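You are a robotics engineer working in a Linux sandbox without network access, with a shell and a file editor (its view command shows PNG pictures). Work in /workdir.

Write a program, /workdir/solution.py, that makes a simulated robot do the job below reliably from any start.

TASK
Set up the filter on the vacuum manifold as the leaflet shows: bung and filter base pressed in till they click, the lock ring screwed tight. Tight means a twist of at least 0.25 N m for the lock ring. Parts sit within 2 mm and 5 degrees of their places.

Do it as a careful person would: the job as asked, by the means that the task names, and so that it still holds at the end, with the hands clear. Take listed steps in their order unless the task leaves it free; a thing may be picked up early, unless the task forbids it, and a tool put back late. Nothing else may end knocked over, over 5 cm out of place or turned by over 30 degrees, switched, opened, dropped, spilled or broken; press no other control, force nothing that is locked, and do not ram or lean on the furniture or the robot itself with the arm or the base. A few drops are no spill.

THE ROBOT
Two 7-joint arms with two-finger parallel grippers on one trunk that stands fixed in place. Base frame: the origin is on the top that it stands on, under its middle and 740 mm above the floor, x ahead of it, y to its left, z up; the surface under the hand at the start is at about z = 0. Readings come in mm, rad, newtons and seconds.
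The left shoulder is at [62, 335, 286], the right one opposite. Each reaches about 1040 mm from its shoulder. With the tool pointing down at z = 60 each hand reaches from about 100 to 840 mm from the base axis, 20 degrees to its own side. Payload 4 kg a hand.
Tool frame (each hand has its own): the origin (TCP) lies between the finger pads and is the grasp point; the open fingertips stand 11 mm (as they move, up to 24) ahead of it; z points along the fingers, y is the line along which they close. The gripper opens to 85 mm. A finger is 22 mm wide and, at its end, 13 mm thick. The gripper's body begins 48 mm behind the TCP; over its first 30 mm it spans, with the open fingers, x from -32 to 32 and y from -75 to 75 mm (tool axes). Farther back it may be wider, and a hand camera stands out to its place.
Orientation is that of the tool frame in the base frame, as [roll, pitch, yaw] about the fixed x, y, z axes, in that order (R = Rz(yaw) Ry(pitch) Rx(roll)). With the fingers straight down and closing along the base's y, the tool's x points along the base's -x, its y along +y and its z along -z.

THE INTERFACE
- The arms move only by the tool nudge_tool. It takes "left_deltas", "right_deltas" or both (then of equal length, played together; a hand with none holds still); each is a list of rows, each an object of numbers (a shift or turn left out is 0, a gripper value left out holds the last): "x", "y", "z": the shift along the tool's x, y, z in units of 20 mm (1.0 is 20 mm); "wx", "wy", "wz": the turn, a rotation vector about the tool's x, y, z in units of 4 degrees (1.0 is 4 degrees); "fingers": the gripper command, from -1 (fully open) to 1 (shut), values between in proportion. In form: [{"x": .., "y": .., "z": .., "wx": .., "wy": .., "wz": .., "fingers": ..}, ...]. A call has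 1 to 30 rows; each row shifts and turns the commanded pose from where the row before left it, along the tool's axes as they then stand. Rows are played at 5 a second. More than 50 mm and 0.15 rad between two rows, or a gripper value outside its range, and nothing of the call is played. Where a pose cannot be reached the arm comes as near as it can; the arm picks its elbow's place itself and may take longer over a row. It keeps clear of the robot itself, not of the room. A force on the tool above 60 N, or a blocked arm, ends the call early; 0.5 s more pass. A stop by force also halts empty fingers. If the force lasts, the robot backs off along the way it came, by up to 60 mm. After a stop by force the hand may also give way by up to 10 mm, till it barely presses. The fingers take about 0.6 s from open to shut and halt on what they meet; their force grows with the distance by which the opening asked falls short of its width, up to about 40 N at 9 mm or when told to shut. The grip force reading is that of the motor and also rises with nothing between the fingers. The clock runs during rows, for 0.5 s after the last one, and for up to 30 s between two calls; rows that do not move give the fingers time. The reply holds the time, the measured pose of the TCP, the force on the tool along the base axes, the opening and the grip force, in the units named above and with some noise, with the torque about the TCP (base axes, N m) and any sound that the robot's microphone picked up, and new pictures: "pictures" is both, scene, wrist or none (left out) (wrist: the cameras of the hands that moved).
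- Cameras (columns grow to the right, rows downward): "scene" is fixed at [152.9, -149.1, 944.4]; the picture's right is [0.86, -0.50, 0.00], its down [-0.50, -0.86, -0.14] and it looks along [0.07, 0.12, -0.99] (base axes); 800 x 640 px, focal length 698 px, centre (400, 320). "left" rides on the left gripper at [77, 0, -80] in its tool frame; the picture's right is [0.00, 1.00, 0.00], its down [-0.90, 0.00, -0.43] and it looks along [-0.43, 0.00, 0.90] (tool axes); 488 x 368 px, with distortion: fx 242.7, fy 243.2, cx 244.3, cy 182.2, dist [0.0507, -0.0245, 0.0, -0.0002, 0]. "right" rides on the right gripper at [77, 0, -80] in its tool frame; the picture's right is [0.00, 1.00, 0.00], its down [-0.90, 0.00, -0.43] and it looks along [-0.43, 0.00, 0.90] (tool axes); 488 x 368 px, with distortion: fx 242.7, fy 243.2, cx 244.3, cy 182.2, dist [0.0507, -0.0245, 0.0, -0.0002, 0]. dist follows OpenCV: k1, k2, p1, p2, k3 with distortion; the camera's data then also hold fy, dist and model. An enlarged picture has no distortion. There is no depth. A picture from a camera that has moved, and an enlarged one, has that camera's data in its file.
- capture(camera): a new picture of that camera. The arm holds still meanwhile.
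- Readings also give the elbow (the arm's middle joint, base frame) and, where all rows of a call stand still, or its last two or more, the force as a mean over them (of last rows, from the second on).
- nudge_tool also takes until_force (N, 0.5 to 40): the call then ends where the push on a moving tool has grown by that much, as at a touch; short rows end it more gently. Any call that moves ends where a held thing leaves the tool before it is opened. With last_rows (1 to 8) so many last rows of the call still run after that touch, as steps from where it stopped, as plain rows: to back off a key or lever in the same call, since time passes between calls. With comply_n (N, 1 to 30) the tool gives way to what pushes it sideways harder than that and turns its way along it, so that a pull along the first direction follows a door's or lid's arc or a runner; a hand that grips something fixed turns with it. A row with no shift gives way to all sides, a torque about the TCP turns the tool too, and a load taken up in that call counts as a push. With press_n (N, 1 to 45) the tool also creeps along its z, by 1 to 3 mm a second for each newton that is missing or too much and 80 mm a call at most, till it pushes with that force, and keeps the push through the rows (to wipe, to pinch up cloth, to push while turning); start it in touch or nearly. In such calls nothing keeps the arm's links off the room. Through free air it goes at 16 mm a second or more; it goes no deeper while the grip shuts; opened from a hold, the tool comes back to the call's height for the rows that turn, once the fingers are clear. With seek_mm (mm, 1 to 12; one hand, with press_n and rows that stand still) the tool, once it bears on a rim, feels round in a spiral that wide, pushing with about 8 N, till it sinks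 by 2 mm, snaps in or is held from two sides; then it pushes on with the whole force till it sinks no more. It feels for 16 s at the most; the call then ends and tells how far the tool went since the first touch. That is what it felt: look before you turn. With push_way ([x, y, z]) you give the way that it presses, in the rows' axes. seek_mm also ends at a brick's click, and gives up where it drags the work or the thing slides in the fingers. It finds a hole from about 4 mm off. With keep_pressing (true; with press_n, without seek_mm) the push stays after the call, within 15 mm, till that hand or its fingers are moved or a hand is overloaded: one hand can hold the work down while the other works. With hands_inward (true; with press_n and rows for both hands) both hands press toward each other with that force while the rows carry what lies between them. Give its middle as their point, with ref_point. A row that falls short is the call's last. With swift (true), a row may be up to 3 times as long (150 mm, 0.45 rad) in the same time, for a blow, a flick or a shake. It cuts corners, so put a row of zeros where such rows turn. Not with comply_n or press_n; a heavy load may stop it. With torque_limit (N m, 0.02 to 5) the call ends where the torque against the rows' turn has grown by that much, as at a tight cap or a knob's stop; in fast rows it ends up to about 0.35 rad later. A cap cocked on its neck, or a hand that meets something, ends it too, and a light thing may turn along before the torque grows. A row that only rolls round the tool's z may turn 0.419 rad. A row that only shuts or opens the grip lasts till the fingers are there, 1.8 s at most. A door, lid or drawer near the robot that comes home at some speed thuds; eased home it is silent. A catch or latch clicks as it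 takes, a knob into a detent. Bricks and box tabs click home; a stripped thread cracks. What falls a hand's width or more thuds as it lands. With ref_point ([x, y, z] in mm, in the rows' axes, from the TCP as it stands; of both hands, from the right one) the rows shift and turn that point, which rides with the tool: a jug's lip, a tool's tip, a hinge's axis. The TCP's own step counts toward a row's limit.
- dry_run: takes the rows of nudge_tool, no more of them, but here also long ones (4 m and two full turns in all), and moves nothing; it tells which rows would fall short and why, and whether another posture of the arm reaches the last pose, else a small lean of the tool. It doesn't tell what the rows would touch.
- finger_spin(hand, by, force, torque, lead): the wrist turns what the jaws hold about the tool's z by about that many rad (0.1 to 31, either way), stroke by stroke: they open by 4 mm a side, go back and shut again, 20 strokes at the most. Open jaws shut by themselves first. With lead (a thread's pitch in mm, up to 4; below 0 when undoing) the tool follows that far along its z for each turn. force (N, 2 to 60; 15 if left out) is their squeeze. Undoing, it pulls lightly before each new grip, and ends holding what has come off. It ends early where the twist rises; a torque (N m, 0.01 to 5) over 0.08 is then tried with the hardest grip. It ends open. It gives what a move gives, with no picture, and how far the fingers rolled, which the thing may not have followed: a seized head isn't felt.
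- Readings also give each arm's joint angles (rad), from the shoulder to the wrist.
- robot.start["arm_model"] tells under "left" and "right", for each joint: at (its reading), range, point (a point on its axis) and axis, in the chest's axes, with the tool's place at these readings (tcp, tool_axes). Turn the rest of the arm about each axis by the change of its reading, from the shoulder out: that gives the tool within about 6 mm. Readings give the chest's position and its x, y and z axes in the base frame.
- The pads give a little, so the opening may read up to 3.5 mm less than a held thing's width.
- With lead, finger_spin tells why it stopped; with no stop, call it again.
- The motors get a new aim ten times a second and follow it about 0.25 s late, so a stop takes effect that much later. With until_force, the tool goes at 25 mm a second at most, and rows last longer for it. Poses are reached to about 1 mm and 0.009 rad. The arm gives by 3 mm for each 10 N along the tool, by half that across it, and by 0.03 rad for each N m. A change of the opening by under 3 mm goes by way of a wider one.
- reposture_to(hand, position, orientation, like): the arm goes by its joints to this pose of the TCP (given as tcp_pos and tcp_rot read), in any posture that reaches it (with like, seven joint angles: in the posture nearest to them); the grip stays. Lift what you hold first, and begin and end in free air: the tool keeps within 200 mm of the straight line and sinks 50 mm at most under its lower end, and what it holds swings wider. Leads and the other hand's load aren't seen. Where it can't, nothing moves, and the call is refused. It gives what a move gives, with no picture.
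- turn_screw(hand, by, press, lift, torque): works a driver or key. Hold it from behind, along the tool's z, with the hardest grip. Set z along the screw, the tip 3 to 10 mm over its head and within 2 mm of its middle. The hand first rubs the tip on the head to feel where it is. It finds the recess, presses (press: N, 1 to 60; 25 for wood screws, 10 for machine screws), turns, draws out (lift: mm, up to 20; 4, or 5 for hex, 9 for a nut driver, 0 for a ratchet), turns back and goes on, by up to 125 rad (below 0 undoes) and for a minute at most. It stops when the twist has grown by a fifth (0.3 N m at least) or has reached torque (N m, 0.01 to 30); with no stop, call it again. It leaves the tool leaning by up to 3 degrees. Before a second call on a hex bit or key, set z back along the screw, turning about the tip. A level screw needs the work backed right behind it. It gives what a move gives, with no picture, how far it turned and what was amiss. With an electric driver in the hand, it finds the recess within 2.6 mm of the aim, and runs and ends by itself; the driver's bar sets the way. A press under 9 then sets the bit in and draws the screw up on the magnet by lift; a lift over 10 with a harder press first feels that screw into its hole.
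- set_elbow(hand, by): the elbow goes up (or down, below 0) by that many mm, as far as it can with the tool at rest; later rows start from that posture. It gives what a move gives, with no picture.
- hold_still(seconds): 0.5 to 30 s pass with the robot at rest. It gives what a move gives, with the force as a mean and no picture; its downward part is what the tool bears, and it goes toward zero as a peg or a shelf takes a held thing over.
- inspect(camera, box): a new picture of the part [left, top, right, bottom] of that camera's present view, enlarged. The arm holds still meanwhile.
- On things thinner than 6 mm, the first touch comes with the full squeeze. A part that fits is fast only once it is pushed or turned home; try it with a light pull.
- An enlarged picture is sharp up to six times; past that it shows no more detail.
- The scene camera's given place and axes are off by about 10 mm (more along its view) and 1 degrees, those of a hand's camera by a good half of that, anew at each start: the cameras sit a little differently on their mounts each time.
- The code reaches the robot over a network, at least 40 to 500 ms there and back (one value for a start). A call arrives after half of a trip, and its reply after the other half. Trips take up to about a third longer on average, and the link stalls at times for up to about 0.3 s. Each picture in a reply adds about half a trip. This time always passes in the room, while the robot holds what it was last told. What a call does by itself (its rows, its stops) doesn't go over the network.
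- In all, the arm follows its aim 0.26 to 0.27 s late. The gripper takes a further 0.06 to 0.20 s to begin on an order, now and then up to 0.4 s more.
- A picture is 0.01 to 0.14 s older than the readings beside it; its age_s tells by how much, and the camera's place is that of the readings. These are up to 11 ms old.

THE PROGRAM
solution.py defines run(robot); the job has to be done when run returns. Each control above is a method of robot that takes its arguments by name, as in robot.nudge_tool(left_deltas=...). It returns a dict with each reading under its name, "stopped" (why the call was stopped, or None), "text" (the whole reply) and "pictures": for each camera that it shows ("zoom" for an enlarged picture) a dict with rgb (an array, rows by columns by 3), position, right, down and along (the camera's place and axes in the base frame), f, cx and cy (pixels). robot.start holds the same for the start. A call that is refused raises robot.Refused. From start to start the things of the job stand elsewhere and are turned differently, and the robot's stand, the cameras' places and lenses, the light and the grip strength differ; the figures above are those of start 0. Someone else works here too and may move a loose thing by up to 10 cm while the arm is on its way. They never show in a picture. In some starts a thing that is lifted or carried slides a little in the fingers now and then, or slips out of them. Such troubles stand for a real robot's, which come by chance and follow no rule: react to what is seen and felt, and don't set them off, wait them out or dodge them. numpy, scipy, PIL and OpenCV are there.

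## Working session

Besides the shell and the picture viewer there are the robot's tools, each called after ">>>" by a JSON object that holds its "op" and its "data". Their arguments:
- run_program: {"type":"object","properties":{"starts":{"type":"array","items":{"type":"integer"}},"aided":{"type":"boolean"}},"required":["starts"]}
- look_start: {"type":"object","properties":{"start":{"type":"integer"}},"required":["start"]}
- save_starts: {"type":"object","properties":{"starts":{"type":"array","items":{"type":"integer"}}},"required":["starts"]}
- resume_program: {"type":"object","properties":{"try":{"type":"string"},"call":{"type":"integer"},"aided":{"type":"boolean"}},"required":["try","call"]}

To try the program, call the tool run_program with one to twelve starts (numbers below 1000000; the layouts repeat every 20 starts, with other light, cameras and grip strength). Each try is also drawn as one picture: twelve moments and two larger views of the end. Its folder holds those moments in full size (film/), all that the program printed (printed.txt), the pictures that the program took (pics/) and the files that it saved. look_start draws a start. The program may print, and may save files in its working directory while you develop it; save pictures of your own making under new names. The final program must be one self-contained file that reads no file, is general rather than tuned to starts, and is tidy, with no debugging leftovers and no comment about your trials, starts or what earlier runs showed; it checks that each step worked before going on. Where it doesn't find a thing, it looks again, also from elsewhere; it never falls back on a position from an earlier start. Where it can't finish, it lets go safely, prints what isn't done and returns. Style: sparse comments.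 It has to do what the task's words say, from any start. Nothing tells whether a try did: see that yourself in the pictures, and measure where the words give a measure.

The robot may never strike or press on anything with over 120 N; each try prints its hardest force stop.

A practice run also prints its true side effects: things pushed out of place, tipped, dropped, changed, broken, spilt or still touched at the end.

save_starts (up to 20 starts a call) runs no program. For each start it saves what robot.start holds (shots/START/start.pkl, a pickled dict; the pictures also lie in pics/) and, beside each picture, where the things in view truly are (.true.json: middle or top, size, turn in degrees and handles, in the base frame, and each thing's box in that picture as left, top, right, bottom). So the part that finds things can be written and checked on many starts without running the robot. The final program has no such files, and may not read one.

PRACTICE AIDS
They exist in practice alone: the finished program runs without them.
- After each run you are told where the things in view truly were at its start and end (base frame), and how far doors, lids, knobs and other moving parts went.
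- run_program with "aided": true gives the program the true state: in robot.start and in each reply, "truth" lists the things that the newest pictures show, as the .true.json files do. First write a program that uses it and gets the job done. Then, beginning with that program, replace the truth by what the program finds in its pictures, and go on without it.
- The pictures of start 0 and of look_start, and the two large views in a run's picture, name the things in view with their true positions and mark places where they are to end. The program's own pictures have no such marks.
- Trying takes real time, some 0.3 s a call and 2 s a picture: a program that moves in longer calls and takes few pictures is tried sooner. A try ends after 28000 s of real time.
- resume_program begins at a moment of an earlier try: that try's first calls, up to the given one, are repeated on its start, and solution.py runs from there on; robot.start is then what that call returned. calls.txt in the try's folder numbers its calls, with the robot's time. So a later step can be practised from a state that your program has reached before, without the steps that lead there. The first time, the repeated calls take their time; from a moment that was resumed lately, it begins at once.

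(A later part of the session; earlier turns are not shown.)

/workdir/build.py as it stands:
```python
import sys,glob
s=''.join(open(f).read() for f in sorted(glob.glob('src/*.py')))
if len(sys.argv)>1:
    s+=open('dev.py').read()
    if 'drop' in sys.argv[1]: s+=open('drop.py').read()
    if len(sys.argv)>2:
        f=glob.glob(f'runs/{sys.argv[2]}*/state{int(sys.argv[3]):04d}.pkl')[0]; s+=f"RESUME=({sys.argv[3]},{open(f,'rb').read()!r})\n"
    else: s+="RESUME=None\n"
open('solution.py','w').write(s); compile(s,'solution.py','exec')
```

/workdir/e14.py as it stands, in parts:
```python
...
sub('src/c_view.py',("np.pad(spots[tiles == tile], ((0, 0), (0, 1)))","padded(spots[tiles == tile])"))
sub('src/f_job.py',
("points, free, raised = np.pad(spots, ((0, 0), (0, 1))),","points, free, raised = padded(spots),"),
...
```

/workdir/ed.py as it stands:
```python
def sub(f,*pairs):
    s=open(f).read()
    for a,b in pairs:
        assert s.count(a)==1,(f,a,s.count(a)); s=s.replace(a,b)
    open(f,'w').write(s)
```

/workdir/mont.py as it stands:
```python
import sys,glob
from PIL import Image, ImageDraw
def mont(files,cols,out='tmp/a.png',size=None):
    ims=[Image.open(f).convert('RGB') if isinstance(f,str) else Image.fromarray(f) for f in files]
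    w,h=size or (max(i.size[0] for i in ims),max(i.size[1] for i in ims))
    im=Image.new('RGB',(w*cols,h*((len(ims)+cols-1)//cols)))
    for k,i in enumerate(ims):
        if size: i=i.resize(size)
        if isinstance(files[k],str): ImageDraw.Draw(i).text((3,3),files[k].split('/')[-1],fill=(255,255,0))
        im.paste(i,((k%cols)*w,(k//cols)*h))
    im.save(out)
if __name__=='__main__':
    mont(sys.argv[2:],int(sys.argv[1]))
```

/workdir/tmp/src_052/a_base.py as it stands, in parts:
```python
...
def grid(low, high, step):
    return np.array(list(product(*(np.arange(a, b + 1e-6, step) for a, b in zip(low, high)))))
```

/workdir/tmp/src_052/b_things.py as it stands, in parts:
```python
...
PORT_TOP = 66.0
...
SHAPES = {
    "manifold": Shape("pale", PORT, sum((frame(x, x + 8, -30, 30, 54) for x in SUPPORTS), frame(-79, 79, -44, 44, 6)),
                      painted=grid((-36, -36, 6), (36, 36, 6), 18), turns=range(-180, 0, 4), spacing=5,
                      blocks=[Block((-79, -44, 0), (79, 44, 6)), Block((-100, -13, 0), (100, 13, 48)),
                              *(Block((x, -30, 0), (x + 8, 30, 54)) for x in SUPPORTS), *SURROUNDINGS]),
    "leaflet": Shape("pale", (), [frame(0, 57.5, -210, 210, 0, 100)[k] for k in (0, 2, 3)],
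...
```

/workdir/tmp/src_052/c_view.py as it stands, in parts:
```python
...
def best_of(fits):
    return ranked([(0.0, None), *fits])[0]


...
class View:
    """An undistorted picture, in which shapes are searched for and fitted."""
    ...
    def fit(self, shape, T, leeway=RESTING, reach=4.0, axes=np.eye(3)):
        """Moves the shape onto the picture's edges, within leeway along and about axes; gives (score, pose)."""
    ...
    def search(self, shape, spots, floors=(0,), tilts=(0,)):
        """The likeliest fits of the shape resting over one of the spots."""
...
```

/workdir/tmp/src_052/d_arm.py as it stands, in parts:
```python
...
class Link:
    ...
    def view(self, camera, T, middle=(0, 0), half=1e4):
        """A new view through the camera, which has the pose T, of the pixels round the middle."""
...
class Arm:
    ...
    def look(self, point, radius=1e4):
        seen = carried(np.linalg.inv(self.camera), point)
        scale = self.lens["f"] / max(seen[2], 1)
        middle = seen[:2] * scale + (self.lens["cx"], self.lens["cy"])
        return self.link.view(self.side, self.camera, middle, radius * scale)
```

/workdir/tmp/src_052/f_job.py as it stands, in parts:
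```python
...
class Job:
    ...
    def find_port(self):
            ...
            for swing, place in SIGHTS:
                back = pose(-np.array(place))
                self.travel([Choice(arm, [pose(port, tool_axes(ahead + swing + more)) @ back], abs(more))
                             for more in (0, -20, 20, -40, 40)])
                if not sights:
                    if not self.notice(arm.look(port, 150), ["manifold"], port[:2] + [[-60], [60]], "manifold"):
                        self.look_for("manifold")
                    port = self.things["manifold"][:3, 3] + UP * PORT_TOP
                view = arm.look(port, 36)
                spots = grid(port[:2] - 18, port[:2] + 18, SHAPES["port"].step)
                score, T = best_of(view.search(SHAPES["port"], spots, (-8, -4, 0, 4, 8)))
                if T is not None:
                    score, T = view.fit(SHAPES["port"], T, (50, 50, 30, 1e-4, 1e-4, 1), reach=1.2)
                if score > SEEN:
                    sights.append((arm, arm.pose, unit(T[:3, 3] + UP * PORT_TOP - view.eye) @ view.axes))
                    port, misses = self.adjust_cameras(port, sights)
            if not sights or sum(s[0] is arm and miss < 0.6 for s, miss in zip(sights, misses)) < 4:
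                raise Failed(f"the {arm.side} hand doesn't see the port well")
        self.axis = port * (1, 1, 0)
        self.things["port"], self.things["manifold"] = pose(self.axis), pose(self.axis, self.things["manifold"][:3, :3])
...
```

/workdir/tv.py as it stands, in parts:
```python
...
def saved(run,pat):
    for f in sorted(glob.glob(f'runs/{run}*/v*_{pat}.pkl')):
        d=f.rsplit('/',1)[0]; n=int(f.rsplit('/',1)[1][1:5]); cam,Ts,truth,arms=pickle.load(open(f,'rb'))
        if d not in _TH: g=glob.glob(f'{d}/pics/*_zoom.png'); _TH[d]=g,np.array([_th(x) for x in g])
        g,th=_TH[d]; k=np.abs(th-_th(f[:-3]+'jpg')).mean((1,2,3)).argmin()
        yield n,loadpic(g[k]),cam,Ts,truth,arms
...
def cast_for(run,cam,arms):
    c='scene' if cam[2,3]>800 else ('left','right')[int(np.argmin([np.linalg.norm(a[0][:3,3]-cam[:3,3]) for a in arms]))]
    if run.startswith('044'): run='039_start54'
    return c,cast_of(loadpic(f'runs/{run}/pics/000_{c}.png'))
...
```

```bash
cd /workdir && cat > t53.py <<'E'
from tv import *
P=SHAPES['port']
for run in sys.argv[1:]:
    out=[]
    for k,(n,pic,cam,Ts,truth,arms) in enumerate(saved(run,'port')):
        if k%6>2 and not '173' in run or k>11: continue
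        c,cast=cast_for(run,cam,arms); v=View(pic,cam,cast)
        mid=v.eye+v.axes@np.r_[(v.size/2-0.5-v.principal)/v.f,1]; d=mid-v.eye; port=v.eye+d*(PORT_TOP-v.eye[2])/d[2]
        r=[]
        for doubt in (8,20):
            t=time.process_time(); s,T=best_of(v.search(P,grid(port[:2]-10-doubt,port[:2]+10+doubt,P.step),range(-doubt,doubt+1,4)))
            s,T=v.fit(P,T,(50,50,30,1e-4,1e-4,1),reach=1.2); r.append((s,T[:3,3],time.process_time()-t))
        out.append(f"{n}{c[0]} {r[0][0]:.2f}/{r[1][0]:.2f} z{r[1][1][2]:.0f} d{np.linalg.norm(r[0][1]-r[1][1]):.1f}")
    print(run,' | '.join(out),f'{r[1][2]:.0f}s',flush=True)
E
OMP_NUM_THREADS=1 python3 t53.py 052_start173 052_start161 052_start165 052_start166 052_start168 > tmp/o0 & OMP_NUM_THREADS=1 python3 t53.py 050_start140 050_start142 050_start143 050_start144 050_start147 050_start153; wait; cat tmp/o0
```

```text
050_start140 7l 0.77/0.77 z-7 d0.0 | 9l 0.87/0.87 z-8 d0.0 | 11l 0.88/0.88 z-10 d0.0 | 20r 0.73/0.73 z-1 d0.0 | 24r 0.69/0.69 z-3 d0.0 | 26r 0.80/0.80 z1 d0.0 3s
050_start142 7l 0.74/0.74 z0 d0.0 | 9l 0.88/0.89 z-0 d0.0 | 11l 0.82/0.82 z-2 d0.0 | 20r 0.69/0.69 z-3 d0.0 | 22r 0.66/0.66 z-6 d0.0 | 24r 0.81/0.81 z4 d0.0 3s
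050_start143 7l 0.74/0.74 z6 d0.0 | 9l 0.84/0.84 z7 d0.0 | 11l 0.84/0.84 z6 d0.0 | 20r 0.59/0.73 z1 d9.5 | 22r 0.67/0.67 z3 d0.0 | 24r 0.83/0.83 z3 d0.0 4s
050_start144 7l 0.57/0.74 z13 d9.8 | 9l 0.83/0.83 z12 d0.0 | 11l 0.86/0.86 z12 d0.0 | 22r 0.58/0.73 z23 d10.2 | 24r 0.50/0.69 z23 d20.8 | 26r 0.88/0.88 z8 d0.0 4s
050_start147 7l 0.73/0.73 z-2 d0.0 | 9l 0.84/0.84 z-3 d0.0 | 11l 0.78/0.78 z-4 d0.0 | 20r 0.80/0.80 z2 d0.0 | 22r 0.80/0.80 z2 d0.0 | 24r 0.83/0.83 z4 d0.0 3s
050_start153 7l 0.72/0.72 z10 d0.0 | 9l 0.87/0.87 z9 d0.0 | 11l 0.86/0.86 z7 d0.0 | 20r 0.68/0.68 z4 d0.0 | 22r 0.64/0.64 z5 d0.0 | 24r 0.78/0.78 z2 d0.0 3s
052_start173 7l 0.57/0.57 z-0 d0.0 | 9l 0.55/0.54 z-1 d0.0 | 11l 0.63/0.62 z-1 d0.0 | 13l 0.64/0.64 z2 d0.0 | 15l 0.55/0.54 z-8 d0.0 | 17l 0.51/0.50 z-10 d0.0 | 20r 0.74/0.74 z-16 d0.0 | 22r 0.68/0.68 z-16 d0.0 | 24r 0.34/0.78 z-16 d8.8 | 26r 0.39/0.81 z-16 d15.4 | 28r 0.37/0.82 z-16 d12.8 | 30r 0.77/0.77 z-16 d0.0 4s
052_start161 7l 0.73/0.73 z-4 d0.0 | 9l 0.87/0.87 z-4 d0.0 | 11l 0.83/0.83 z-5 d0.0 | 20r 0.70/0.70 z-1 d0.0 | 22r 0.65/0.65 z-3 d0.0 | 24r 0.81/0.82 z-1 d0.0 4s
052_start165 9l 0.73/0.73 z4 d0.0 | 11l 0.75/0.75 z3 d0.0 | 13l 0.90/0.90 z2 d0.0 | 22r 0.71/0.71 z4 d0.0 | 24r 0.77/0.77 z6 d0.0 | 26r 0.83/0.83 z2 d0.0 4s
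052_start166 7l 0.71/0.71 z12 d0.1 | 9l 0.87/0.87 z11 d0.0 | 11l 0.55/0.83 z11 d8.4 | 20r 0.72/0.72 z-3 d0.0 | 22r 0.63/0.63 z-3 d0.1 | 24r 0.80/0.80 z3 d0.0 4s
052_start168 7l 0.77/0.77 z-5 d0.0 | 9l 0.83/0.83 z-5 d0.1 | 11l 0.81/0.80 z-6 d0.0 | 20r 0.82/0.82 z5 d0.0 | 22r 0.80/0.80 z5 d0.0 | 24r 0.81/0.81 z2 d0.0 3s
```

```bash
cd /workdir && cat > e15.py <<'E'
from ed import sub
sub('src/f_job.py',
("""                view = arm.look(port, 36)
                spots = grid(port[:2] - 18, port[:2] + 18, SHAPES["port"].step)
                score, T = best_of(view.search(SHAPES["port"], spots, (-8, -4, 0, 4, 8)))
""","""                view = arm.look(port, 40)
                spots = grid(port[:2] - 24, port[:2] + 24, SHAPES["port"].step)
                score, T = best_of(view.search(SHAPES["port"], spots, range(-20, 21, 4)))
"""))
E
python3 e15.py && python3 build.py dev
```

```text
(no output)
```

>>> {"op": "run_program", "data": {"starts": [200,202,203,204,205,207,209,210,211,213,215,217]}}

```text
start 200: the program ran to its end; ended at 956 s after 409 calls; force stops 0; side effects: none; picture: runs/053_start200/film.png
truly, at the start (base frame, mm): sintered filter disc middle [395.0, -166.0, 42.0], turned -74.0 degrees; filter funnel middle [373.0, 174.0, 43.0], turned -150.0 degrees; rubber bung middle [423.0, -4.0, 15.0], turned -34.0 degrees; filter base middle [297.0, -256.0, 36.0], turned -77.0 degrees; lock ring middle [220.0, 44.0, 11.0], turned 55.0 degrees; clear case cover middle [422.0, 365.0, 52.0], turned -90.0 degrees; test vial middle [295.0, 320.0, 31.0], turned -90.0 degrees; filter leaflet middle [624.0, -30.0, 133.0], turned -90.0 degrees; test vial middle [295.0, 390.0, 31.0], turned -90.0 degrees; black vial cap middle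 [235.0, 320.0, 7.0], turned -90.0 degrees; filter parts stand middle [428.0, -156.0, 19.0], turned -74.0 degrees; black vial cap middle [235.0, 390.0, 7.0], turned -90.0 degrees
truly, at the end (base frame, mm): sintered filter disc middle [350.0, -30.0, 126.0], turned -59.0 degrees; filter funnel middle [351.0, -30.0, 169.0], turned -166.0 degrees; rubber bung middle [350.0, -30.0, 63.0], turned -124.0 degrees; filter base middle [350.0, -30.0, 90.0], turned -61.0 degrees; lock ring middle [350.0, -30.0, 126.0], turned 64.0 degrees; clear case cover middle [422.0, 365.0, 52.0], turned -90.0 degrees; kit leaflet middle [634.0, 640.0, 133.0], turned -90.0 degrees; test vial middle [295.0, 390.0, 31.0], turned -90.0 degrees
The filter is set up.
sounds ['snap', 'snap', 'pop', 'snap'] calls 409 pics 39 cpu 160 time 956.4

start 202: the program ran to its end; ended at 957 s after 416 calls; force stops 0; side effects: none; picture: runs/053_start202/film.png
truly, at the start (base frame, mm): sintered filter disc middle [386.0, -180.0, 42.0], turned -81.0 degrees; filter funnel middle [267.0, 166.0, 43.0], turned 159.0 degrees; rubber bung middle [251.0, -12.0, 15.0], turned -44.0 degrees; filter base middle [270.0, -150.0, 36.0], turned -17.0 degrees; lock ring middle [176.0, 73.0, 11.0], turned 98.0 degrees; filter parts stand middle [420.0, -175.0, 19.0], turned -81.0 degrees; filter leaflet middle [612.0, -15.0, 133.0], turned -91.0 degrees; clear case cover middle [422.0, 365.0, 52.0], turned -90.0 degrees; test vial middle [295.0, 320.0, 31.0], turned -90.0 degrees; test vial middle [295.0, 390.0, 31.0], turned -90.0 degrees; black vial cap middle [235.0, 320.0, 7.0], turned -90.0 degrees
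truly, at the end (base frame, mm): sintered filter disc middle [350.0, -30.0, 126.0], turned -64.0 degrees; filter funnel middle [349.0, -30.0, 169.0], turned 142.0 degrees; rubber bung middle [350.0, -30.0, 63.0], turned -104.0 degrees; filter base middle [350.0, -30.0, 90.0], turned -2.0 degrees; lock ring middle [350.0, -30.0, 126.0], turned 60.0 degrees; clear case cover middle [422.0, 365.0, 52.0], turned -90.0 degrees; test vial middle [295.0, 460.0, 31.0], turned -90.0 degrees; kit leaflet middle [634.0, 640.0, 133.0], turned -90.0 degrees; test kit case middle [350.0, 640.0, 16.0], turned -90.0 degrees; test vial middle [295.0, 390.0, 31.0], turned -90.0 degrees; black vial cap middle [235.0, 460.0, 7.0], turned -90.0 degrees
The filter is set up.
sounds ['snap', 'snap', 'pop', 'snap'] calls 416 pics 39 cpu 158 time 956.7

start 203: the program ran to its end; ended at 915 s after 415 calls; force stops 0; side effects: none; picture: runs/053_start203/film.png
truly, at the start (base frame, mm): sintered filter disc middle [314.0, -91.0, 42.0], turned -85.0 degrees; filter funnel middle [328.0, 183.0, 43.0], turned -1.0 degrees; rubber bung middle [278.0, 80.0, 15.0], turned 133.0 degrees; filter base middle [276.0, -209.0, 36.0], turned -103.0 degrees; lock ring middle [176.0, 92.0, 11.0], turned 127.0 degrees; filter parts stand middle [349.0, -88.0, 19.0], turned -85.0 degrees; filter leaflet middle [583.0, 88.0, 133.0], turned -92.0 degrees; clear case cover middle [422.0, 465.0, 52.0], turned -90.0 degrees; test vial middle [295.0, 420.0, 31.0], turned -90.0 degrees; black vial cap middle [235.0, 420.0, 7.0], turned -90.0 degrees; test vial middle [295.0, 490.0, 31.0], turned -90.0 degrees
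truly, at the end (base frame, mm): sintered filter disc middle [350.0, 71.0, 126.0], turned -72.0 degrees; filter funnel middle [350.0, 70.0, 169.0], turned -19.0 degrees; rubber bung middle [350.0, 70.0, 63.0], turned 132.0 degrees; filter base middle [350.0, 70.0, 90.0], turned -90.0 degrees; lock ring middle [350.0, 70.0, 126.0], turned 86.0 degrees; clear case cover middle [422.0, 465.0, 52.0], turned -90.0 degrees; test vial middle [295.0, 490.0, 31.0], turned -90.0 degrees; test vial middle [295.0, 420.0, 31.0], turned -90.0 degrees; kit leaflet middle [634.0, 740.0, 133.0], turned -90.0 degrees
The filter is set up.
sounds ['snap', 'snap', 'pop', 'snap'] calls 415 pics 39 cpu 154 time 915.4

start 204: the program ran to its end; ended at 1123 s after 420 calls; force stops 0; side effects: none; picture: runs/053_start204/film.png
truly, at the start (base frame, mm): sintered filter disc middle [283.0, -17.0, 42.0], turned -79.0 degrees; filter funnel middle [122.0, 208.0, 43.0], turned 115.0 degrees; rubber bung middle [384.0, 95.0, 15.0], turned 115.0 degrees; filter base middle [398.0, 166.0, 36.0], turned 26.0 degrees; lock ring middle [374.0, -167.0, 11.0], turned -151.0 degrees; clear case cover middle [372.0, 515.0, 52.0], turned -90.0 degrees; filter parts stand middle [317.0, -10.0, 19.0], turned -79.0 degrees; filter leaflet middle [563.0, 139.0, 133.0], turned -92.0 degrees; test vial middle [245.0, 470.0, 31.0], turned -90.0 degrees; test vial middle [245.0, 540.0, 31.0], turned -90.0 degrees; black vial cap middle [185.0, 470.0, 7.0], turned -90.0 degrees
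truly, at the end (base frame, mm): sintered filter disc middle [300.0, 120.0, 126.0], turned -80.0 degrees; filter funnel middle [300.0, 120.0, 169.0], turned 99.0 degrees; rubber bung middle [300.0, 120.0, 63.0], turned 161.0 degrees; filter base middle [300.0, 120.0, 90.0], turned 40.0 degrees; lock ring middle [300.0, 120.0, 126.0], turned -145.0 degrees; clear case cover middle [372.0, 515.0, 52.0], turned -90.0 degrees; test vial middle [245.0, 540.0, 31.0], turned -90.0 degrees; test vial middle [245.0, 610.0, 31.0], turned -90.0 degrees; test vial middle [245.0, 470.0, 31.0], turned -90.0 degrees; kit leaflet middle [584.0, 790.0, 133.0], turned -90.0 degrees
The filter is set up.
sounds ['snap', 'snap', 'pop', 'snap'] calls 420 pics 39 cpu 167 time 1123.0

start 205: the program ran to its end; ended at 2065 s after 592 calls; force stops 0; side effects: none; picture: runs/053_start205/film.png
truly, at the start (base frame, mm): sintered filter disc middle [171.0, -26.0, 42.0], turned -106.0 degrees; filter funnel middle [152.0, 163.0, 43.0], turned 57.0 degrees; rubber bung middle [425.0, 283.0, 15.0], turned 164.0 degrees; filter base middle [302.0, -65.0, 36.0], turned -156.0 degrees; lock ring middle [286.0, 227.0, 11.0], turned 170.0 degrees; filter leaflet middle [462.0, -98.0, 133.0], turned -140.0 degrees; test vial middle [555.0, 421.0, 31.0], turned -135.0 degrees; black vial cap middle [513.0, 463.0, 7.0], turned -135.0 degrees; test vial middle [506.0, 371.0, 31.0], turned -135.0 degrees; test vial middle [605.0, 470.0, 31.0], turned -135.0 degrees; black vial cap middle [463.0, 414.0, 7.0], turned -135.0 degrees; black vial cap middle [562.0, 513.0, 7.0], turned -135.0 degrees; filter parts stand middle [204.0, -36.0, 19.0], turned -106.0 degrees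; clear case cover middle [627.0, 313.0, 52.0], turned -135.0 degrees; test kit case middle [771.0, 559.0, 16.0], turned -135.0 degrees
truly, at the end (base frame, mm): sintered filter disc middle [297.0, 85.0, 126.0], turned -93.0 degrees; filter funnel middle [297.0, 85.0, 169.0], turned -141.0 degrees; rubber bung middle [297.0, 85.0, 63.0], turned 147.0 degrees; filter base middle [297.0, 85.0, 90.0], turned -168.0 degrees; lock ring middle [297.0, 85.0, 126.0], turned 146.0 degrees; filter leaflet middle [462.0, -98.0, 133.0], turned -140.0 degrees; black vial cap middle [513.0, 463.0, 7.0], turned -135.0 degrees; black vial cap middle [463.0, 414.0, 7.0], turned -135.0 degrees; test vial middle [555.0, 421.0, 31.0], turned -135.0 degrees; test vial middle [506.0, 371.0, 31.0], turned -135.0 degrees; filter parts stand middle [204.0, -36.0, 19.0], turned -106.0 degrees; black vial cap middle [562.0, 513.0, 7.0], turned -135.0 degrees; test vial middle [605.0, 470.0, 31.0], turned -135.0 degrees
Trouble: the funnel slipped out of the fingers.
Trouble: the funnel doesn't sit right.
Trouble: the funnel can't be reached.
Trouble: the funnel isn't where it seemed to be.
Trouble: the funnel can't be reached.
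The filter is set up.
sounds ['snap', 'thud', 'snap'] calls 592 pics 84 cpu 1260 time 2065.4

start 207: the program ran to its end; ended at 990 s after 424 calls; force stops 0; side effects: none; picture: runs/053_start207/film.png
truly, at the start (base frame, mm): sintered filter disc middle [297.0, -131.0, 42.0], turned -96.0 degrees; filter funnel middle [257.0, 187.0, 43.0], turned -166.0 degrees; rubber bung middle [212.0, 5.0, 15.0], turned 126.0 degrees; filter base middle [287.0, 65.0, 36.0], turned 90.0 degrees; lock ring middle [463.0, -56.0, 11.0], turned 102.0 degrees; filter parts stand middle [331.0, -135.0, 19.0], turned -96.0 degrees; filter leaflet middle [620.0, 22.0, 133.0], turned -92.0 degrees; clear case cover middle [422.0, 465.0, 52.0], turned -90.0 degrees; test vial middle [295.0, 420.0, 31.0], turned -90.0 degrees; black vial cap middle [235.0, 420.0, 7.0], turned -90.0 degrees; test vial middle [295.0, 490.0, 31.0], turned -90.0 degrees
truly, at the end (base frame, mm): sintered filter disc middle [351.0, 70.0, 126.0], turned -83.0 degrees; filter funnel middle [350.0, 70.0, 169.0], turned 177.0 degrees; rubber bung middle [350.0, 70.0, 63.0], turned 81.0 degrees; filter base middle [350.0, 70.0, 90.0], turned 89.0 degrees; lock ring middle [350.0, 70.0, 126.0], turned 107.0 degrees; clear case cover middle [422.0, 465.0, 52.0], turned -90.0 degrees; test vial middle [295.0, 560.0, 31.0], turned -90.0 degrees; test vial middle [295.0, 490.0, 31.0], turned -90.0 degrees; test vial middle [295.0, 420.0, 31.0], turned -90.0 degrees; black vial cap middle [235.0, 560.0, 7.0], turned -90.0 degrees; black vial cap middle [235.0, 490.0, 7.0], turned -90.0 degrees; kit leaflet middle [634.0, 740.0, 133.0], turned -90.0 degrees; test kit case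 middle [350.0, 740.0, 16.0], turned -90.0 degrees
The filter is set up.
sounds ['snap', 'snap', 'pop', 'snap'] calls 424 pics 39 cpu 168 time 989.4

start 209: the program ran to its end; ended at 1048 s after 445 calls; force stops 0; side effects: none; picture: runs/053_start209/film.png
truly, at the start (base frame, mm): sintered filter disc middle [250.0, -189.0, 42.0], turned -91.0 degrees; filter funnel middle [336.0, 193.0, 43.0], turned -136.0 degrees; rubber bung middle [251.0, 93.0, 15.0], turned -174.0 degrees; filter base middle [405.0, -132.0, 36.0], turned -23.0 degrees; lock ring middle [200.0, -28.0, 11.0], turned 100.0 degrees; filter leaflet middle [563.0, -111.0, 133.0], turned -91.0 degrees; clear case cover middle [422.0, 365.0, 52.0], turned -90.0 degrees; filter parts stand middle [285.0, -190.0, 19.0], turned -91.0 degrees; test vial middle [295.0, 320.0, 31.0], turned -90.0 degrees; test vial middle [295.0, 390.0, 31.0], turned -90.0 degrees; black vial cap middle [235.0, 320.0, 7.0], turned -90.0 degrees; black vial cap middle [235.0, 390.0, 7.0], turned -90.0 degrees; test vial middle [295.0, 460.0, 31.0], turned -90.0 degrees
truly, at the end (base frame, mm): sintered filter disc middle [350.0, -30.0, 126.0], turned -77.0 degrees; filter funnel middle [350.0, -30.0, 169.0], turned -153.0 degrees; rubber bung middle [350.0, -30.0, 63.0], turned 95.0 degrees; filter base middle [350.0, -30.0, 90.0], turned -8.0 degrees; lock ring middle [350.0, -30.0, 126.0], turned 92.0 degrees; clear case cover middle [422.0, 365.0, 52.0], turned -90.0 degrees; test vial middle [295.0, 460.0, 31.0], turned -90.0 degrees; test kit case middle [350.0, 640.0, 16.0], turned -90.0 degrees; kit leaflet middle [634.0, 640.0, 133.0], turned -90.0 degrees; test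 vial middle [295.0, 390.0, 31.0], turned -90.0 degrees; black vial cap middle [235.0, 460.0, 7.0], turned -90.0 degrees
Trouble: the funnel isn't where it seemed to be.
The filter is set up.
sounds ['snap', 'snap', 'pop', 'snap'] calls 445 pics 43 cpu 180 time 1047.8

start 210: the program ran to its end; ended at 1022 s after 419 calls; force stops 0; side effects: none; picture: runs/053_start210/film.png
truly, at the start (base frame, mm): sintered filter disc middle [330.0, -152.0, 42.0], turned -65.0 degrees; filter funnel middle [417.0, 234.0, 43.0], turned 11.0 degrees; rubber bung middle [216.0, -15.0, 15.0], turned -179.0 degrees; filter base middle [292.0, 195.0, 36.0], turned 98.0 degrees; lock ring middle [448.0, 51.0, 11.0], turned -169.0 degrees; filter leaflet middle [605.0, 80.0, 133.0], turned -91.0 degrees; filter parts stand middle [361.0, -137.0, 19.0], turned -65.0 degrees; clear case cover middle [422.0, 465.0, 52.0], turned -90.0 degrees; test vial middle [295.0, 420.0, 31.0], turned -90.0 degrees; test vial middle [295.0, 490.0, 31.0], turned -90.0 degrees; black vial cap middle [235.0, 420.0, 7.0], turned -90.0 degrees; test vial middle [295.0, 560.0, 31.0], turned -90.0 degrees; black vial cap middle [235.0, 490.0, 7.0], turned -90.0 degrees
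truly, at the end (base frame, mm): sintered filter disc middle [350.0, 70.0, 126.0], turned -48.0 degrees; filter funnel middle [351.0, 70.0, 169.0], turned 3.0 degrees; rubber bung middle [350.0, 70.0, 63.0], turned 136.0 degrees; filter base middle [350.0, 70.0, 90.0], turned 84.0 degrees; lock ring middle [350.0, 70.0, 126.0], turned -176.0 degrees; clear case cover middle [422.0, 465.0, 52.0], turned -90.0 degrees; test vial middle [295.0, 560.0, 31.0], turned -90.0 degrees; test vial middle [295.0, 490.0, 31.0], turned -90.0 degrees; test vial middle [295.0, 420.0, 31.0], turned -90.0 degrees; black vial cap middle [235.0, 490.0, 7.0], turned -90.0 degrees; kit leaflet middle [634.0, 740.0, 133.0], turned -90.0 degrees; test kit case middle [350.0, 740.0, 16.0], turned -90.0 degrees
The filter is set up.
sounds ['snap', 'snap', 'pop', 'snap'] calls 419 pics 40 cpu 163 time 1021.6

start 211: the program ran to its end; ended at 1080 s after 423 calls; force stops 0; side effects: none; picture: runs/053_start211/film.png
truly, at the start (base frame, mm): sintered filter disc middle [350.0, -192.0, 42.0], turned -109.0 degrees; filter funnel middle [465.0, -71.0, 43.0], turned -48.0 degrees; rubber bung middle [208.0, 186.0, 15.0], turned -18.0 degrees; filter base middle [390.0, 145.0, 36.0], turned -19.0 degrees; lock ring middle [158.0, -81.0, 11.0], turned -4.0 degrees; filter parts stand middle [384.0, -203.0, 19.0], turned -109.0 degrees; filter leaflet middle [625.0, -31.0, 133.0], turned -91.0 degrees; clear case cover middle [422.0, 365.0, 52.0], turned -90.0 degrees; test vial middle [295.0, 320.0, 31.0], turned -90.0 degrees; test vial middle [295.0, 390.0, 31.0], turned -90.0 degrees; black vial cap middle [235.0, 320.0, 7.0], turned -90.0 degrees; black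 vial cap middle [235.0, 390.0, 7.0], turned -90.0 degrees; test vial middle [295.0, 460.0, 31.0], turned -90.0 degrees
truly, at the end (base frame, mm): sintered filter disc middle [350.0, -30.0, 126.0], turned -94.0 degrees; filter funnel middle [350.0, -30.0, 169.0], turned -35.0 degrees; rubber bung middle [350.0, -30.0, 63.0], turned -33.0 degrees; filter base middle [350.0, -30.0, 90.0], turned -65.0 degrees; lock ring middle [350.0, -30.0, 126.0], turned 17.0 degrees; clear case cover middle [422.0, 365.0, 52.0], turned -90.0 degrees; test vial middle [295.0, 460.0, 31.0], turned -90.0 degrees; kit leaflet middle [634.0, 640.0, 133.0], turned -90.0 degrees; test kit case middle [350.0, 640.0, 16.0], turned -90.0 degrees; test vial middle [295.0, 390.0, 31.0], turned -90.0 degrees
Trouble: the base isn't where it seemed to be.
The filter is set up.
sounds ['snap', 'snap', 'pop', 'snap'] calls 423 pics 43 cpu 185 time 1079.5

start 213: the program ran to its end; ended at 1155 s after 484 calls; force stops 0; side effects: none; picture: runs/053_start213/film.png
truly, at the start (base frame, mm): sintered filter disc middle [346.0, -136.0, 42.0], turned -74.0 degrees; filter funnel middle [403.0, 205.0, 43.0], turned 77.0 degrees; rubber bung middle [181.0, 162.0, 15.0], turned 138.0 degrees; filter base middle [117.0, -35.0, 36.0], turned 61.0 degrees; lock ring middle [210.0, -22.0, 11.0], turned -127.0 degrees; clear case cover middle [422.0, 465.0, 52.0], turned -90.0 degrees; test vial middle [295.0, 420.0, 31.0], turned -90.0 degrees; filter leaflet middle [604.0, 95.0, 133.0], turned -86.0 degrees; test vial middle [295.0, 490.0, 31.0], turned -90.0 degrees; filter parts stand middle [379.0, -127.0, 19.0], turned -74.0 degrees; black vial cap middle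 [235.0, 420.0, 7.0], turned -90.0 degrees; test vial middle [295.0, 560.0, 31.0], turned -90.0 degrees; black vial cap middle [235.0, 490.0, 7.0], turned -90.0 degrees; black vial cap middle [235.0, 560.0, 7.0], turned -90.0 degrees
truly, at the end (base frame, mm): sintered filter disc middle [350.0, 70.0, 126.0], turned -59.0 degrees; filter funnel middle [349.0, 70.0, 169.0], turned 62.0 degrees; rubber bung middle [350.0, 70.0, 63.0], turned 167.0 degrees; filter base middle [350.0, 70.0, 90.0], turned -16.0 degrees; lock ring middle [350.0, 70.0, 126.0], turned -144.0 degrees; clear case cover middle [422.0, 465.0, 52.0], turned -90.0 degrees; test vial middle [295.0, 560.0, 31.0], turned -90.0 degrees; test vial middle [295.0, 490.0, 31.0], turned -90.0 degrees; test vial middle [295.0, 420.0, 31.0], turned -90.0 degrees; black vial cap middle [235.0, 560.0, 7.0], turned -90.0 degrees; black vial cap middle [235.0, 490.0, 7.0], turned -90.0 degrees; kit leaflet middle [634.0, 740.0, 133.0], turned -90.0 degrees; test kit case middle [350.0, 740.0, 16.0], turned -90.0 degrees
Trouble: the base isn't where it seemed to be.
Trouble: the disc slipped out of the fingers.
The filter is set up.
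sounds ['snap', 'snap', 'pop', 'snap'] calls 484 pics 52 cpu 289 time 1155.1

start 215: the program ran to its end; ended at 953 s after 408 calls; force stops 0; side effects: none; picture: runs/053_start215/film.png
truly, at the start (base frame, mm): sintered filter disc middle [362.0, -216.0, 42.0], turned -111.0 degrees; filter funnel middle [279.0, 195.0, 43.0], turned 55.0 degrees; rubber bung middle [369.0, 144.0, 15.0], turned 54.0 degrees; filter base middle [266.0, -106.0, 36.0], turned -163.0 degrees; lock ring middle [222.0, 33.0, 11.0], turned 150.0 degrees; filter parts stand middle [395.0, -228.0, 19.0], turned -111.0 degrees; filter leaflet middle [608.0, 17.0, 133.0], turned -89.0 degrees; clear case cover middle [422.0, 365.0, 52.0], turned -90.0 degrees; test vial middle [295.0, 320.0, 31.0], turned -90.0 degrees; test vial middle [295.0, 390.0, 31.0], turned -90.0 degrees; black vial cap middle [235.0, 320.0, 7.0], turned -90.0 degrees; black vial cap middle [235.0, 390.0, 7.0], turned -90.0 degrees; test vial middle [295.0, 460.0, 31.0], turned -90.0 degrees
truly, at the end (base frame, mm): sintered filter disc middle [350.0, -30.0, 126.0], turned -99.0 degrees; filter funnel middle [350.0, -30.0, 169.0], turned 39.0 degrees; rubber bung middle [350.0, -30.0, 63.0], turned 10.0 degrees; filter base middle [350.0, -30.0, 90.0], turned -148.0 degrees; lock ring middle [350.0, -30.0, 126.0], turned 155.0 degrees; clear case cover middle [422.0, 365.0, 52.0], turned -90.0 degrees; test vial middle [295.0, 460.0, 31.0], turned -90.0 degrees; test kit case middle [350.0, 640.0, 16.0], turned -90.0 degrees; kit leaflet middle [634.0, 640.0, 133.0], turned -90.0 degrees; test vial middle [295.0, 390.0, 31.0], turned -90.0 degrees; black vial cap middle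 [235.0, 460.0, 7.0], turned -90.0 degrees
The filter is set up.
sounds ['snap', 'snap', 'pop', 'snap'] calls 408 pics 39 cpu 162 time 952.6

start 217: the program ran to its end; ended at 940 s after 414 calls; force stops 0; side effects: none; picture: runs/053_start217/film.png
truly, at the start (base frame, mm): sintered filter disc middle [379.0, -123.0, 42.0], turned -83.0 degrees; filter funnel middle [412.0, 217.0, 43.0], turned 32.0 degrees; rubber bung middle [270.0, 211.0, 15.0], turned -73.0 degrees; filter base middle [223.0, -77.0, 36.0], turned -38.0 degrees; lock ring middle [129.0, 81.0, 11.0], turned 10.0 degrees; clear case cover middle [422.0, 465.0, 52.0], turned -90.0 degrees; test vial middle [295.0, 420.0, 31.0], turned -90.0 degrees; filter parts stand middle [414.0, -119.0, 19.0], turned -83.0 degrees; test vial middle [295.0, 490.0, 31.0], turned -90.0 degrees; black vial cap middle [235.0, 420.0, 7.0], turned -90.0 degrees; test vial middle [295.0, 560.0, 31.0], turned -90.0 degrees; black vial cap middle [235.0, 490.0, 7.0], turned -90.0 degrees; filter leaflet middle [624.0, 70.0, 133.0], turned -90.0 degrees; black vial cap middle [235.0, 560.0, 7.0], turned -90.0 degrees
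truly, at the end (base frame, mm): sintered filter disc middle [350.0, 70.0, 126.0], turned -66.0 degrees; filter funnel middle [351.0, 70.0, 169.0], turned 17.0 degrees; rubber bung middle [350.0, 70.0, 63.0], turned -162.0 degrees; filter base middle [350.0, 70.0, 90.0], turned -22.0 degrees; lock ring middle [350.0, 70.0, 126.0], turned -30.0 degrees; clear case cover middle [422.0, 465.0, 52.0], turned -90.0 degrees; test vial middle [295.0, 560.0, 31.0], turned -90.0 degrees; test vial middle [295.0, 490.0, 31.0], turned -90.0 degrees; test vial middle [295.0, 420.0, 31.0], turned -90.0 degrees; black vial cap middle [235.0, 560.0, 7.0], turned -90.0 degrees; black vial cap middle [235.0, 490.0, 7.0], turned -90.0 degrees; kit leaflet middle [634.0, 740.0, 133.0], turned -90.0 degrees; test kit case middle [350.0, 740.0, 16.0], turned -90.0 degrees
The filter is set up.
sounds ['snap', 'snap', 'pop', 'snap'] calls 414 pics 39 cpu 168 time 939.8
```

```bash
cd /workdir; cp -r src tmp/src_053; grep -c leant runs/053_*/log.txt | tr '\n' ' '; echo; grep -n "heard" runs/053_start205/log.txt | cut -c1-160; grep -n "put_on\|put_down\|FAILED\|make_room\|shove\|click_bung\|tighten\|sits" runs/053_start205/log.txt | cut -c1-150
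```

```text
runs/053_start200/log.txt:0 runs/053_start202/log.txt:0 runs/053_start203/log.txt:0 runs/053_start204/log.txt:0 runs/053_start205/log.txt:0 runs/053_start207/log.txt:0 runs/053_start209/log.txt:0 runs/053_start210/log.txt:0 runs/053_start211/log.txt:0 runs/053_start213/log.txt:0 runs/053_start215/log.txt:0 runs/053_start217/log.txt:0 
250:[156 472s cpu227]    ! ['heard: snap', "stopped in row 11 (left hand): the force on the tool changed by as much as was asked; the commanded pose now lies on
459:[256 852s cpu522]    ! ['heard: thud', 'stopped in row 10 (left hand): the held thing left the tool; the commanded pose is now the measured one']
1058:[589 2057s cpu1259]    ! ['heard: snap']
117:[57 219s cpu109] put_on left
173:[110 319s cpu117]   sits bung True [-0.1   0.03  0.97] tilt 0.2 1.5s
198:[123 362s cpu134] put_down right
240:[143 444s cpu224] put_on left
285:[180 520s cpu234] put_on left
309:[199 550s cpu237]   sits disc True [ 0.08 -0.09  0.41] tilt 0.1 1.1s
330:[213 591s cpu250] FAILED in take the funnel slipped out of the fingers
367:[217 631s cpu307]   sits disc True [0.   0.12 0.49] tilt 0.0 1.3s
382:[229 663s cpu314] put_down left
416:[239 720s cpu441] FAILED in plan there is no free way for the hand
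457:[255 848s cpu521] put_on left
464:[263 866s cpu527]   sits funnel False [0. 0. 0.] tilt 0.0 4.6s
465:[263 866s cpu527] FAILED in put_on the funnel doesn't sit right
498:[265 873s cpu598] FAILED in plan there is no free way for the hand
515:[267 907s cpu640] FAILED in plan there is no free way for the hand
517:[268 941s cpu640] FAILED in plan there is no free way for the hand
518:[268 941s cpu640] FAILED in take the fingers have no room at the funnel
519:[268 941s cpu640] make_room funnel
520:[268 941s cpu640] shove funnel
521:[268 941s cpu647] FAILED in plan there is no free way for the hand
522:[268 941s cpu647] FAILED in shove there is no free way for the hand
523:[268 941s cpu647] FAILED in make_room the funnel can't be reached
556:[269 941s cpu718] FAILED in plan there is no free way for the hand
602:[285 1101s cpu835] put_down left
638:[296 1159s cpu975] FAILED in plan there is no free way for the hand
654:[300 1226s cpu1006] FAILED in take the funnel isn't where it seemed to be
687:[302 1233s cpu1057] FAILED in plan there is no free way for the hand
758:[313 1403s cpu1214] FAILED in plan there is no free way for the hand
760:[314 1438s cpu1215] FAILED in plan there is no free way for the hand
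761:[314 1438s cpu1215] FAILED in take the fingers have no room at the funnel
762:[314 1438s cpu1215] make_room funnel
763:[314 1438s cpu1215] shove funnel
764:[314 1438s cpu1218] FAILED in plan there is no free way for the hand
765:[314 1438s cpu1218] FAILED in shove there is no free way for the hand
766:[314 1438s cpu1218] FAILED in make_room the funnel can't be reached
781:[317 1453s cpu1225]   sits disc True [-0.24  0.11  0.67] tilt 0.1 1.5s
795:[329 1482s cpu1232] put_on left
822:[348 1513s cpu1235]   sits funnel True [-0.02 -0.13  0.16] tilt 0.2 1.1s
839:[361 1547s cpu1244] put_on right
891:[386 1602s cpu1249]   sits ring True [-0.14  0.04  0.24] tilt 0.1 1.2s
894:[387 1607s cpu1250] tighten
1053:[582 2033s cpu1258]   sits ring True [ 0.02  0.02 -0.07] tilt 0.1 1.7s
1056:[583 2040s cpu1258] click_bung
```

```bash
cd /workdir && for d in runs/05[023]_*; do echo -n "$(basename $d): "; grep twist $d/log.txt | tail -3 | awk '{printf "%s ", $5}'; echo; done
```

```text
050_start140: 0.30 0.42 0.40 
050_start142: 0.37 0.42 0.39 
050_start143: 0.47 0.36 0.43 
050_start144: 0.38 0.47 0.56 
050_start145: 
050_start147: 0.48 0.34 0.59 
050_start149: 0.33 0.41 0.46 
050_start150: 0.42 0.32 0.75 
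050_start151: 0.04 0.41 0.46 
050_start153: 
050_start155: 0.46 0.35 0.58 
050_start157: 0.32 0.43 0.40 
052_start161: 0.29 0.43 0.41 
052_start165: 0.08 0.42 0.46 
052_start166: 0.37 0.41 0.41 
052_start168: 0.28 0.44 0.48 
052_start172: 0.34 0.39 0.42 
052_start173: 0.29 0.39 0.40 
052_start174: 0.33 0.43 0.46 
052_start176: 0.34 0.40 0.49 
052_start178: 0.32 0.40 0.43 
052_start179: 0.35 0.40 0.43 
052_start185: 0.35 0.39 0.41 
052_start193: 0.27 0.33 0.39 
053_start200: 0.31 0.42 0.42 
053_start202: 0.13 0.36 0.60 
053_start203: 0.41 0.20 0.39 
053_start204: 0.36 0.41 0.44 
053_start205: 0.35 0.30 0.55 
053_start207: 0.29 0.52 0.45 
053_start209: 0.27 0.21 0.63 
053_start210: 0.37 0.43 0.47 
053_start211: 0.38 0.49 0.51 
053_start213: 0.35 0.45 0.44 
053_start215: 0.32 0.33 0.56 
053_start217: 0.18 0.38 0.66 
```

```bash
cd /workdir && ls && wc -l src/*.py && ls runs | tail -20
```

```text
build.py
dev.py
drop.py
e1.py
e10.py
e11.py
e12.py
e13.py
e14.py
e15.py
e2.py
e3.py
e4.py
e5.py
e6.py
e7.py
e8.py
e9.py
ed.py
fake.py
lg.sh
meas.py
mont.py
pics
runs
shots
solution.py
src
start0
t10.py
t11.py
t12.py
t13.py
t14.py
t15.py
t16.py
t17.py
t18.py
t19.py
t2.py
t20.py
t21.py
t22.py
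t23.py
t24.py
t25.py
t26.py
t27.py
t28.py
t29.py
t3.py
t30.py
t31.py
t32.py
t33.py
t34.py
t35.py
t36.py
t37.py
t37b.py
t38.py
t39.py
t4.py
t40.py
t41.py
t42.py
t43.py
t44.py
t45.py
t46.py
t47.py
t48.py
t49.py
t5.py
t50.py
t51.py
t52.py
t53.py
t6.py
t7.py
t8.py
t9.py
t_kin.py
tmp
tv.py
x0.py
x1.py
x2.py
x3.py
x4.py
  116 src/a_base.py
  141 src/b_things.py
  171 src/c_view.py
  207 src/d_arm.py
  172 src/e_plan.py
  621 src/f_job.py
 1428 total
052_start172
052_start173
052_start174
052_start176
052_start178
052_start179
052_start185
052_start193
053_start200
053_start202
053_start203
053_start204
053_start205
053_start207
053_start209
053_start210
053_start211
053_start213
053_start215
053_start217
```

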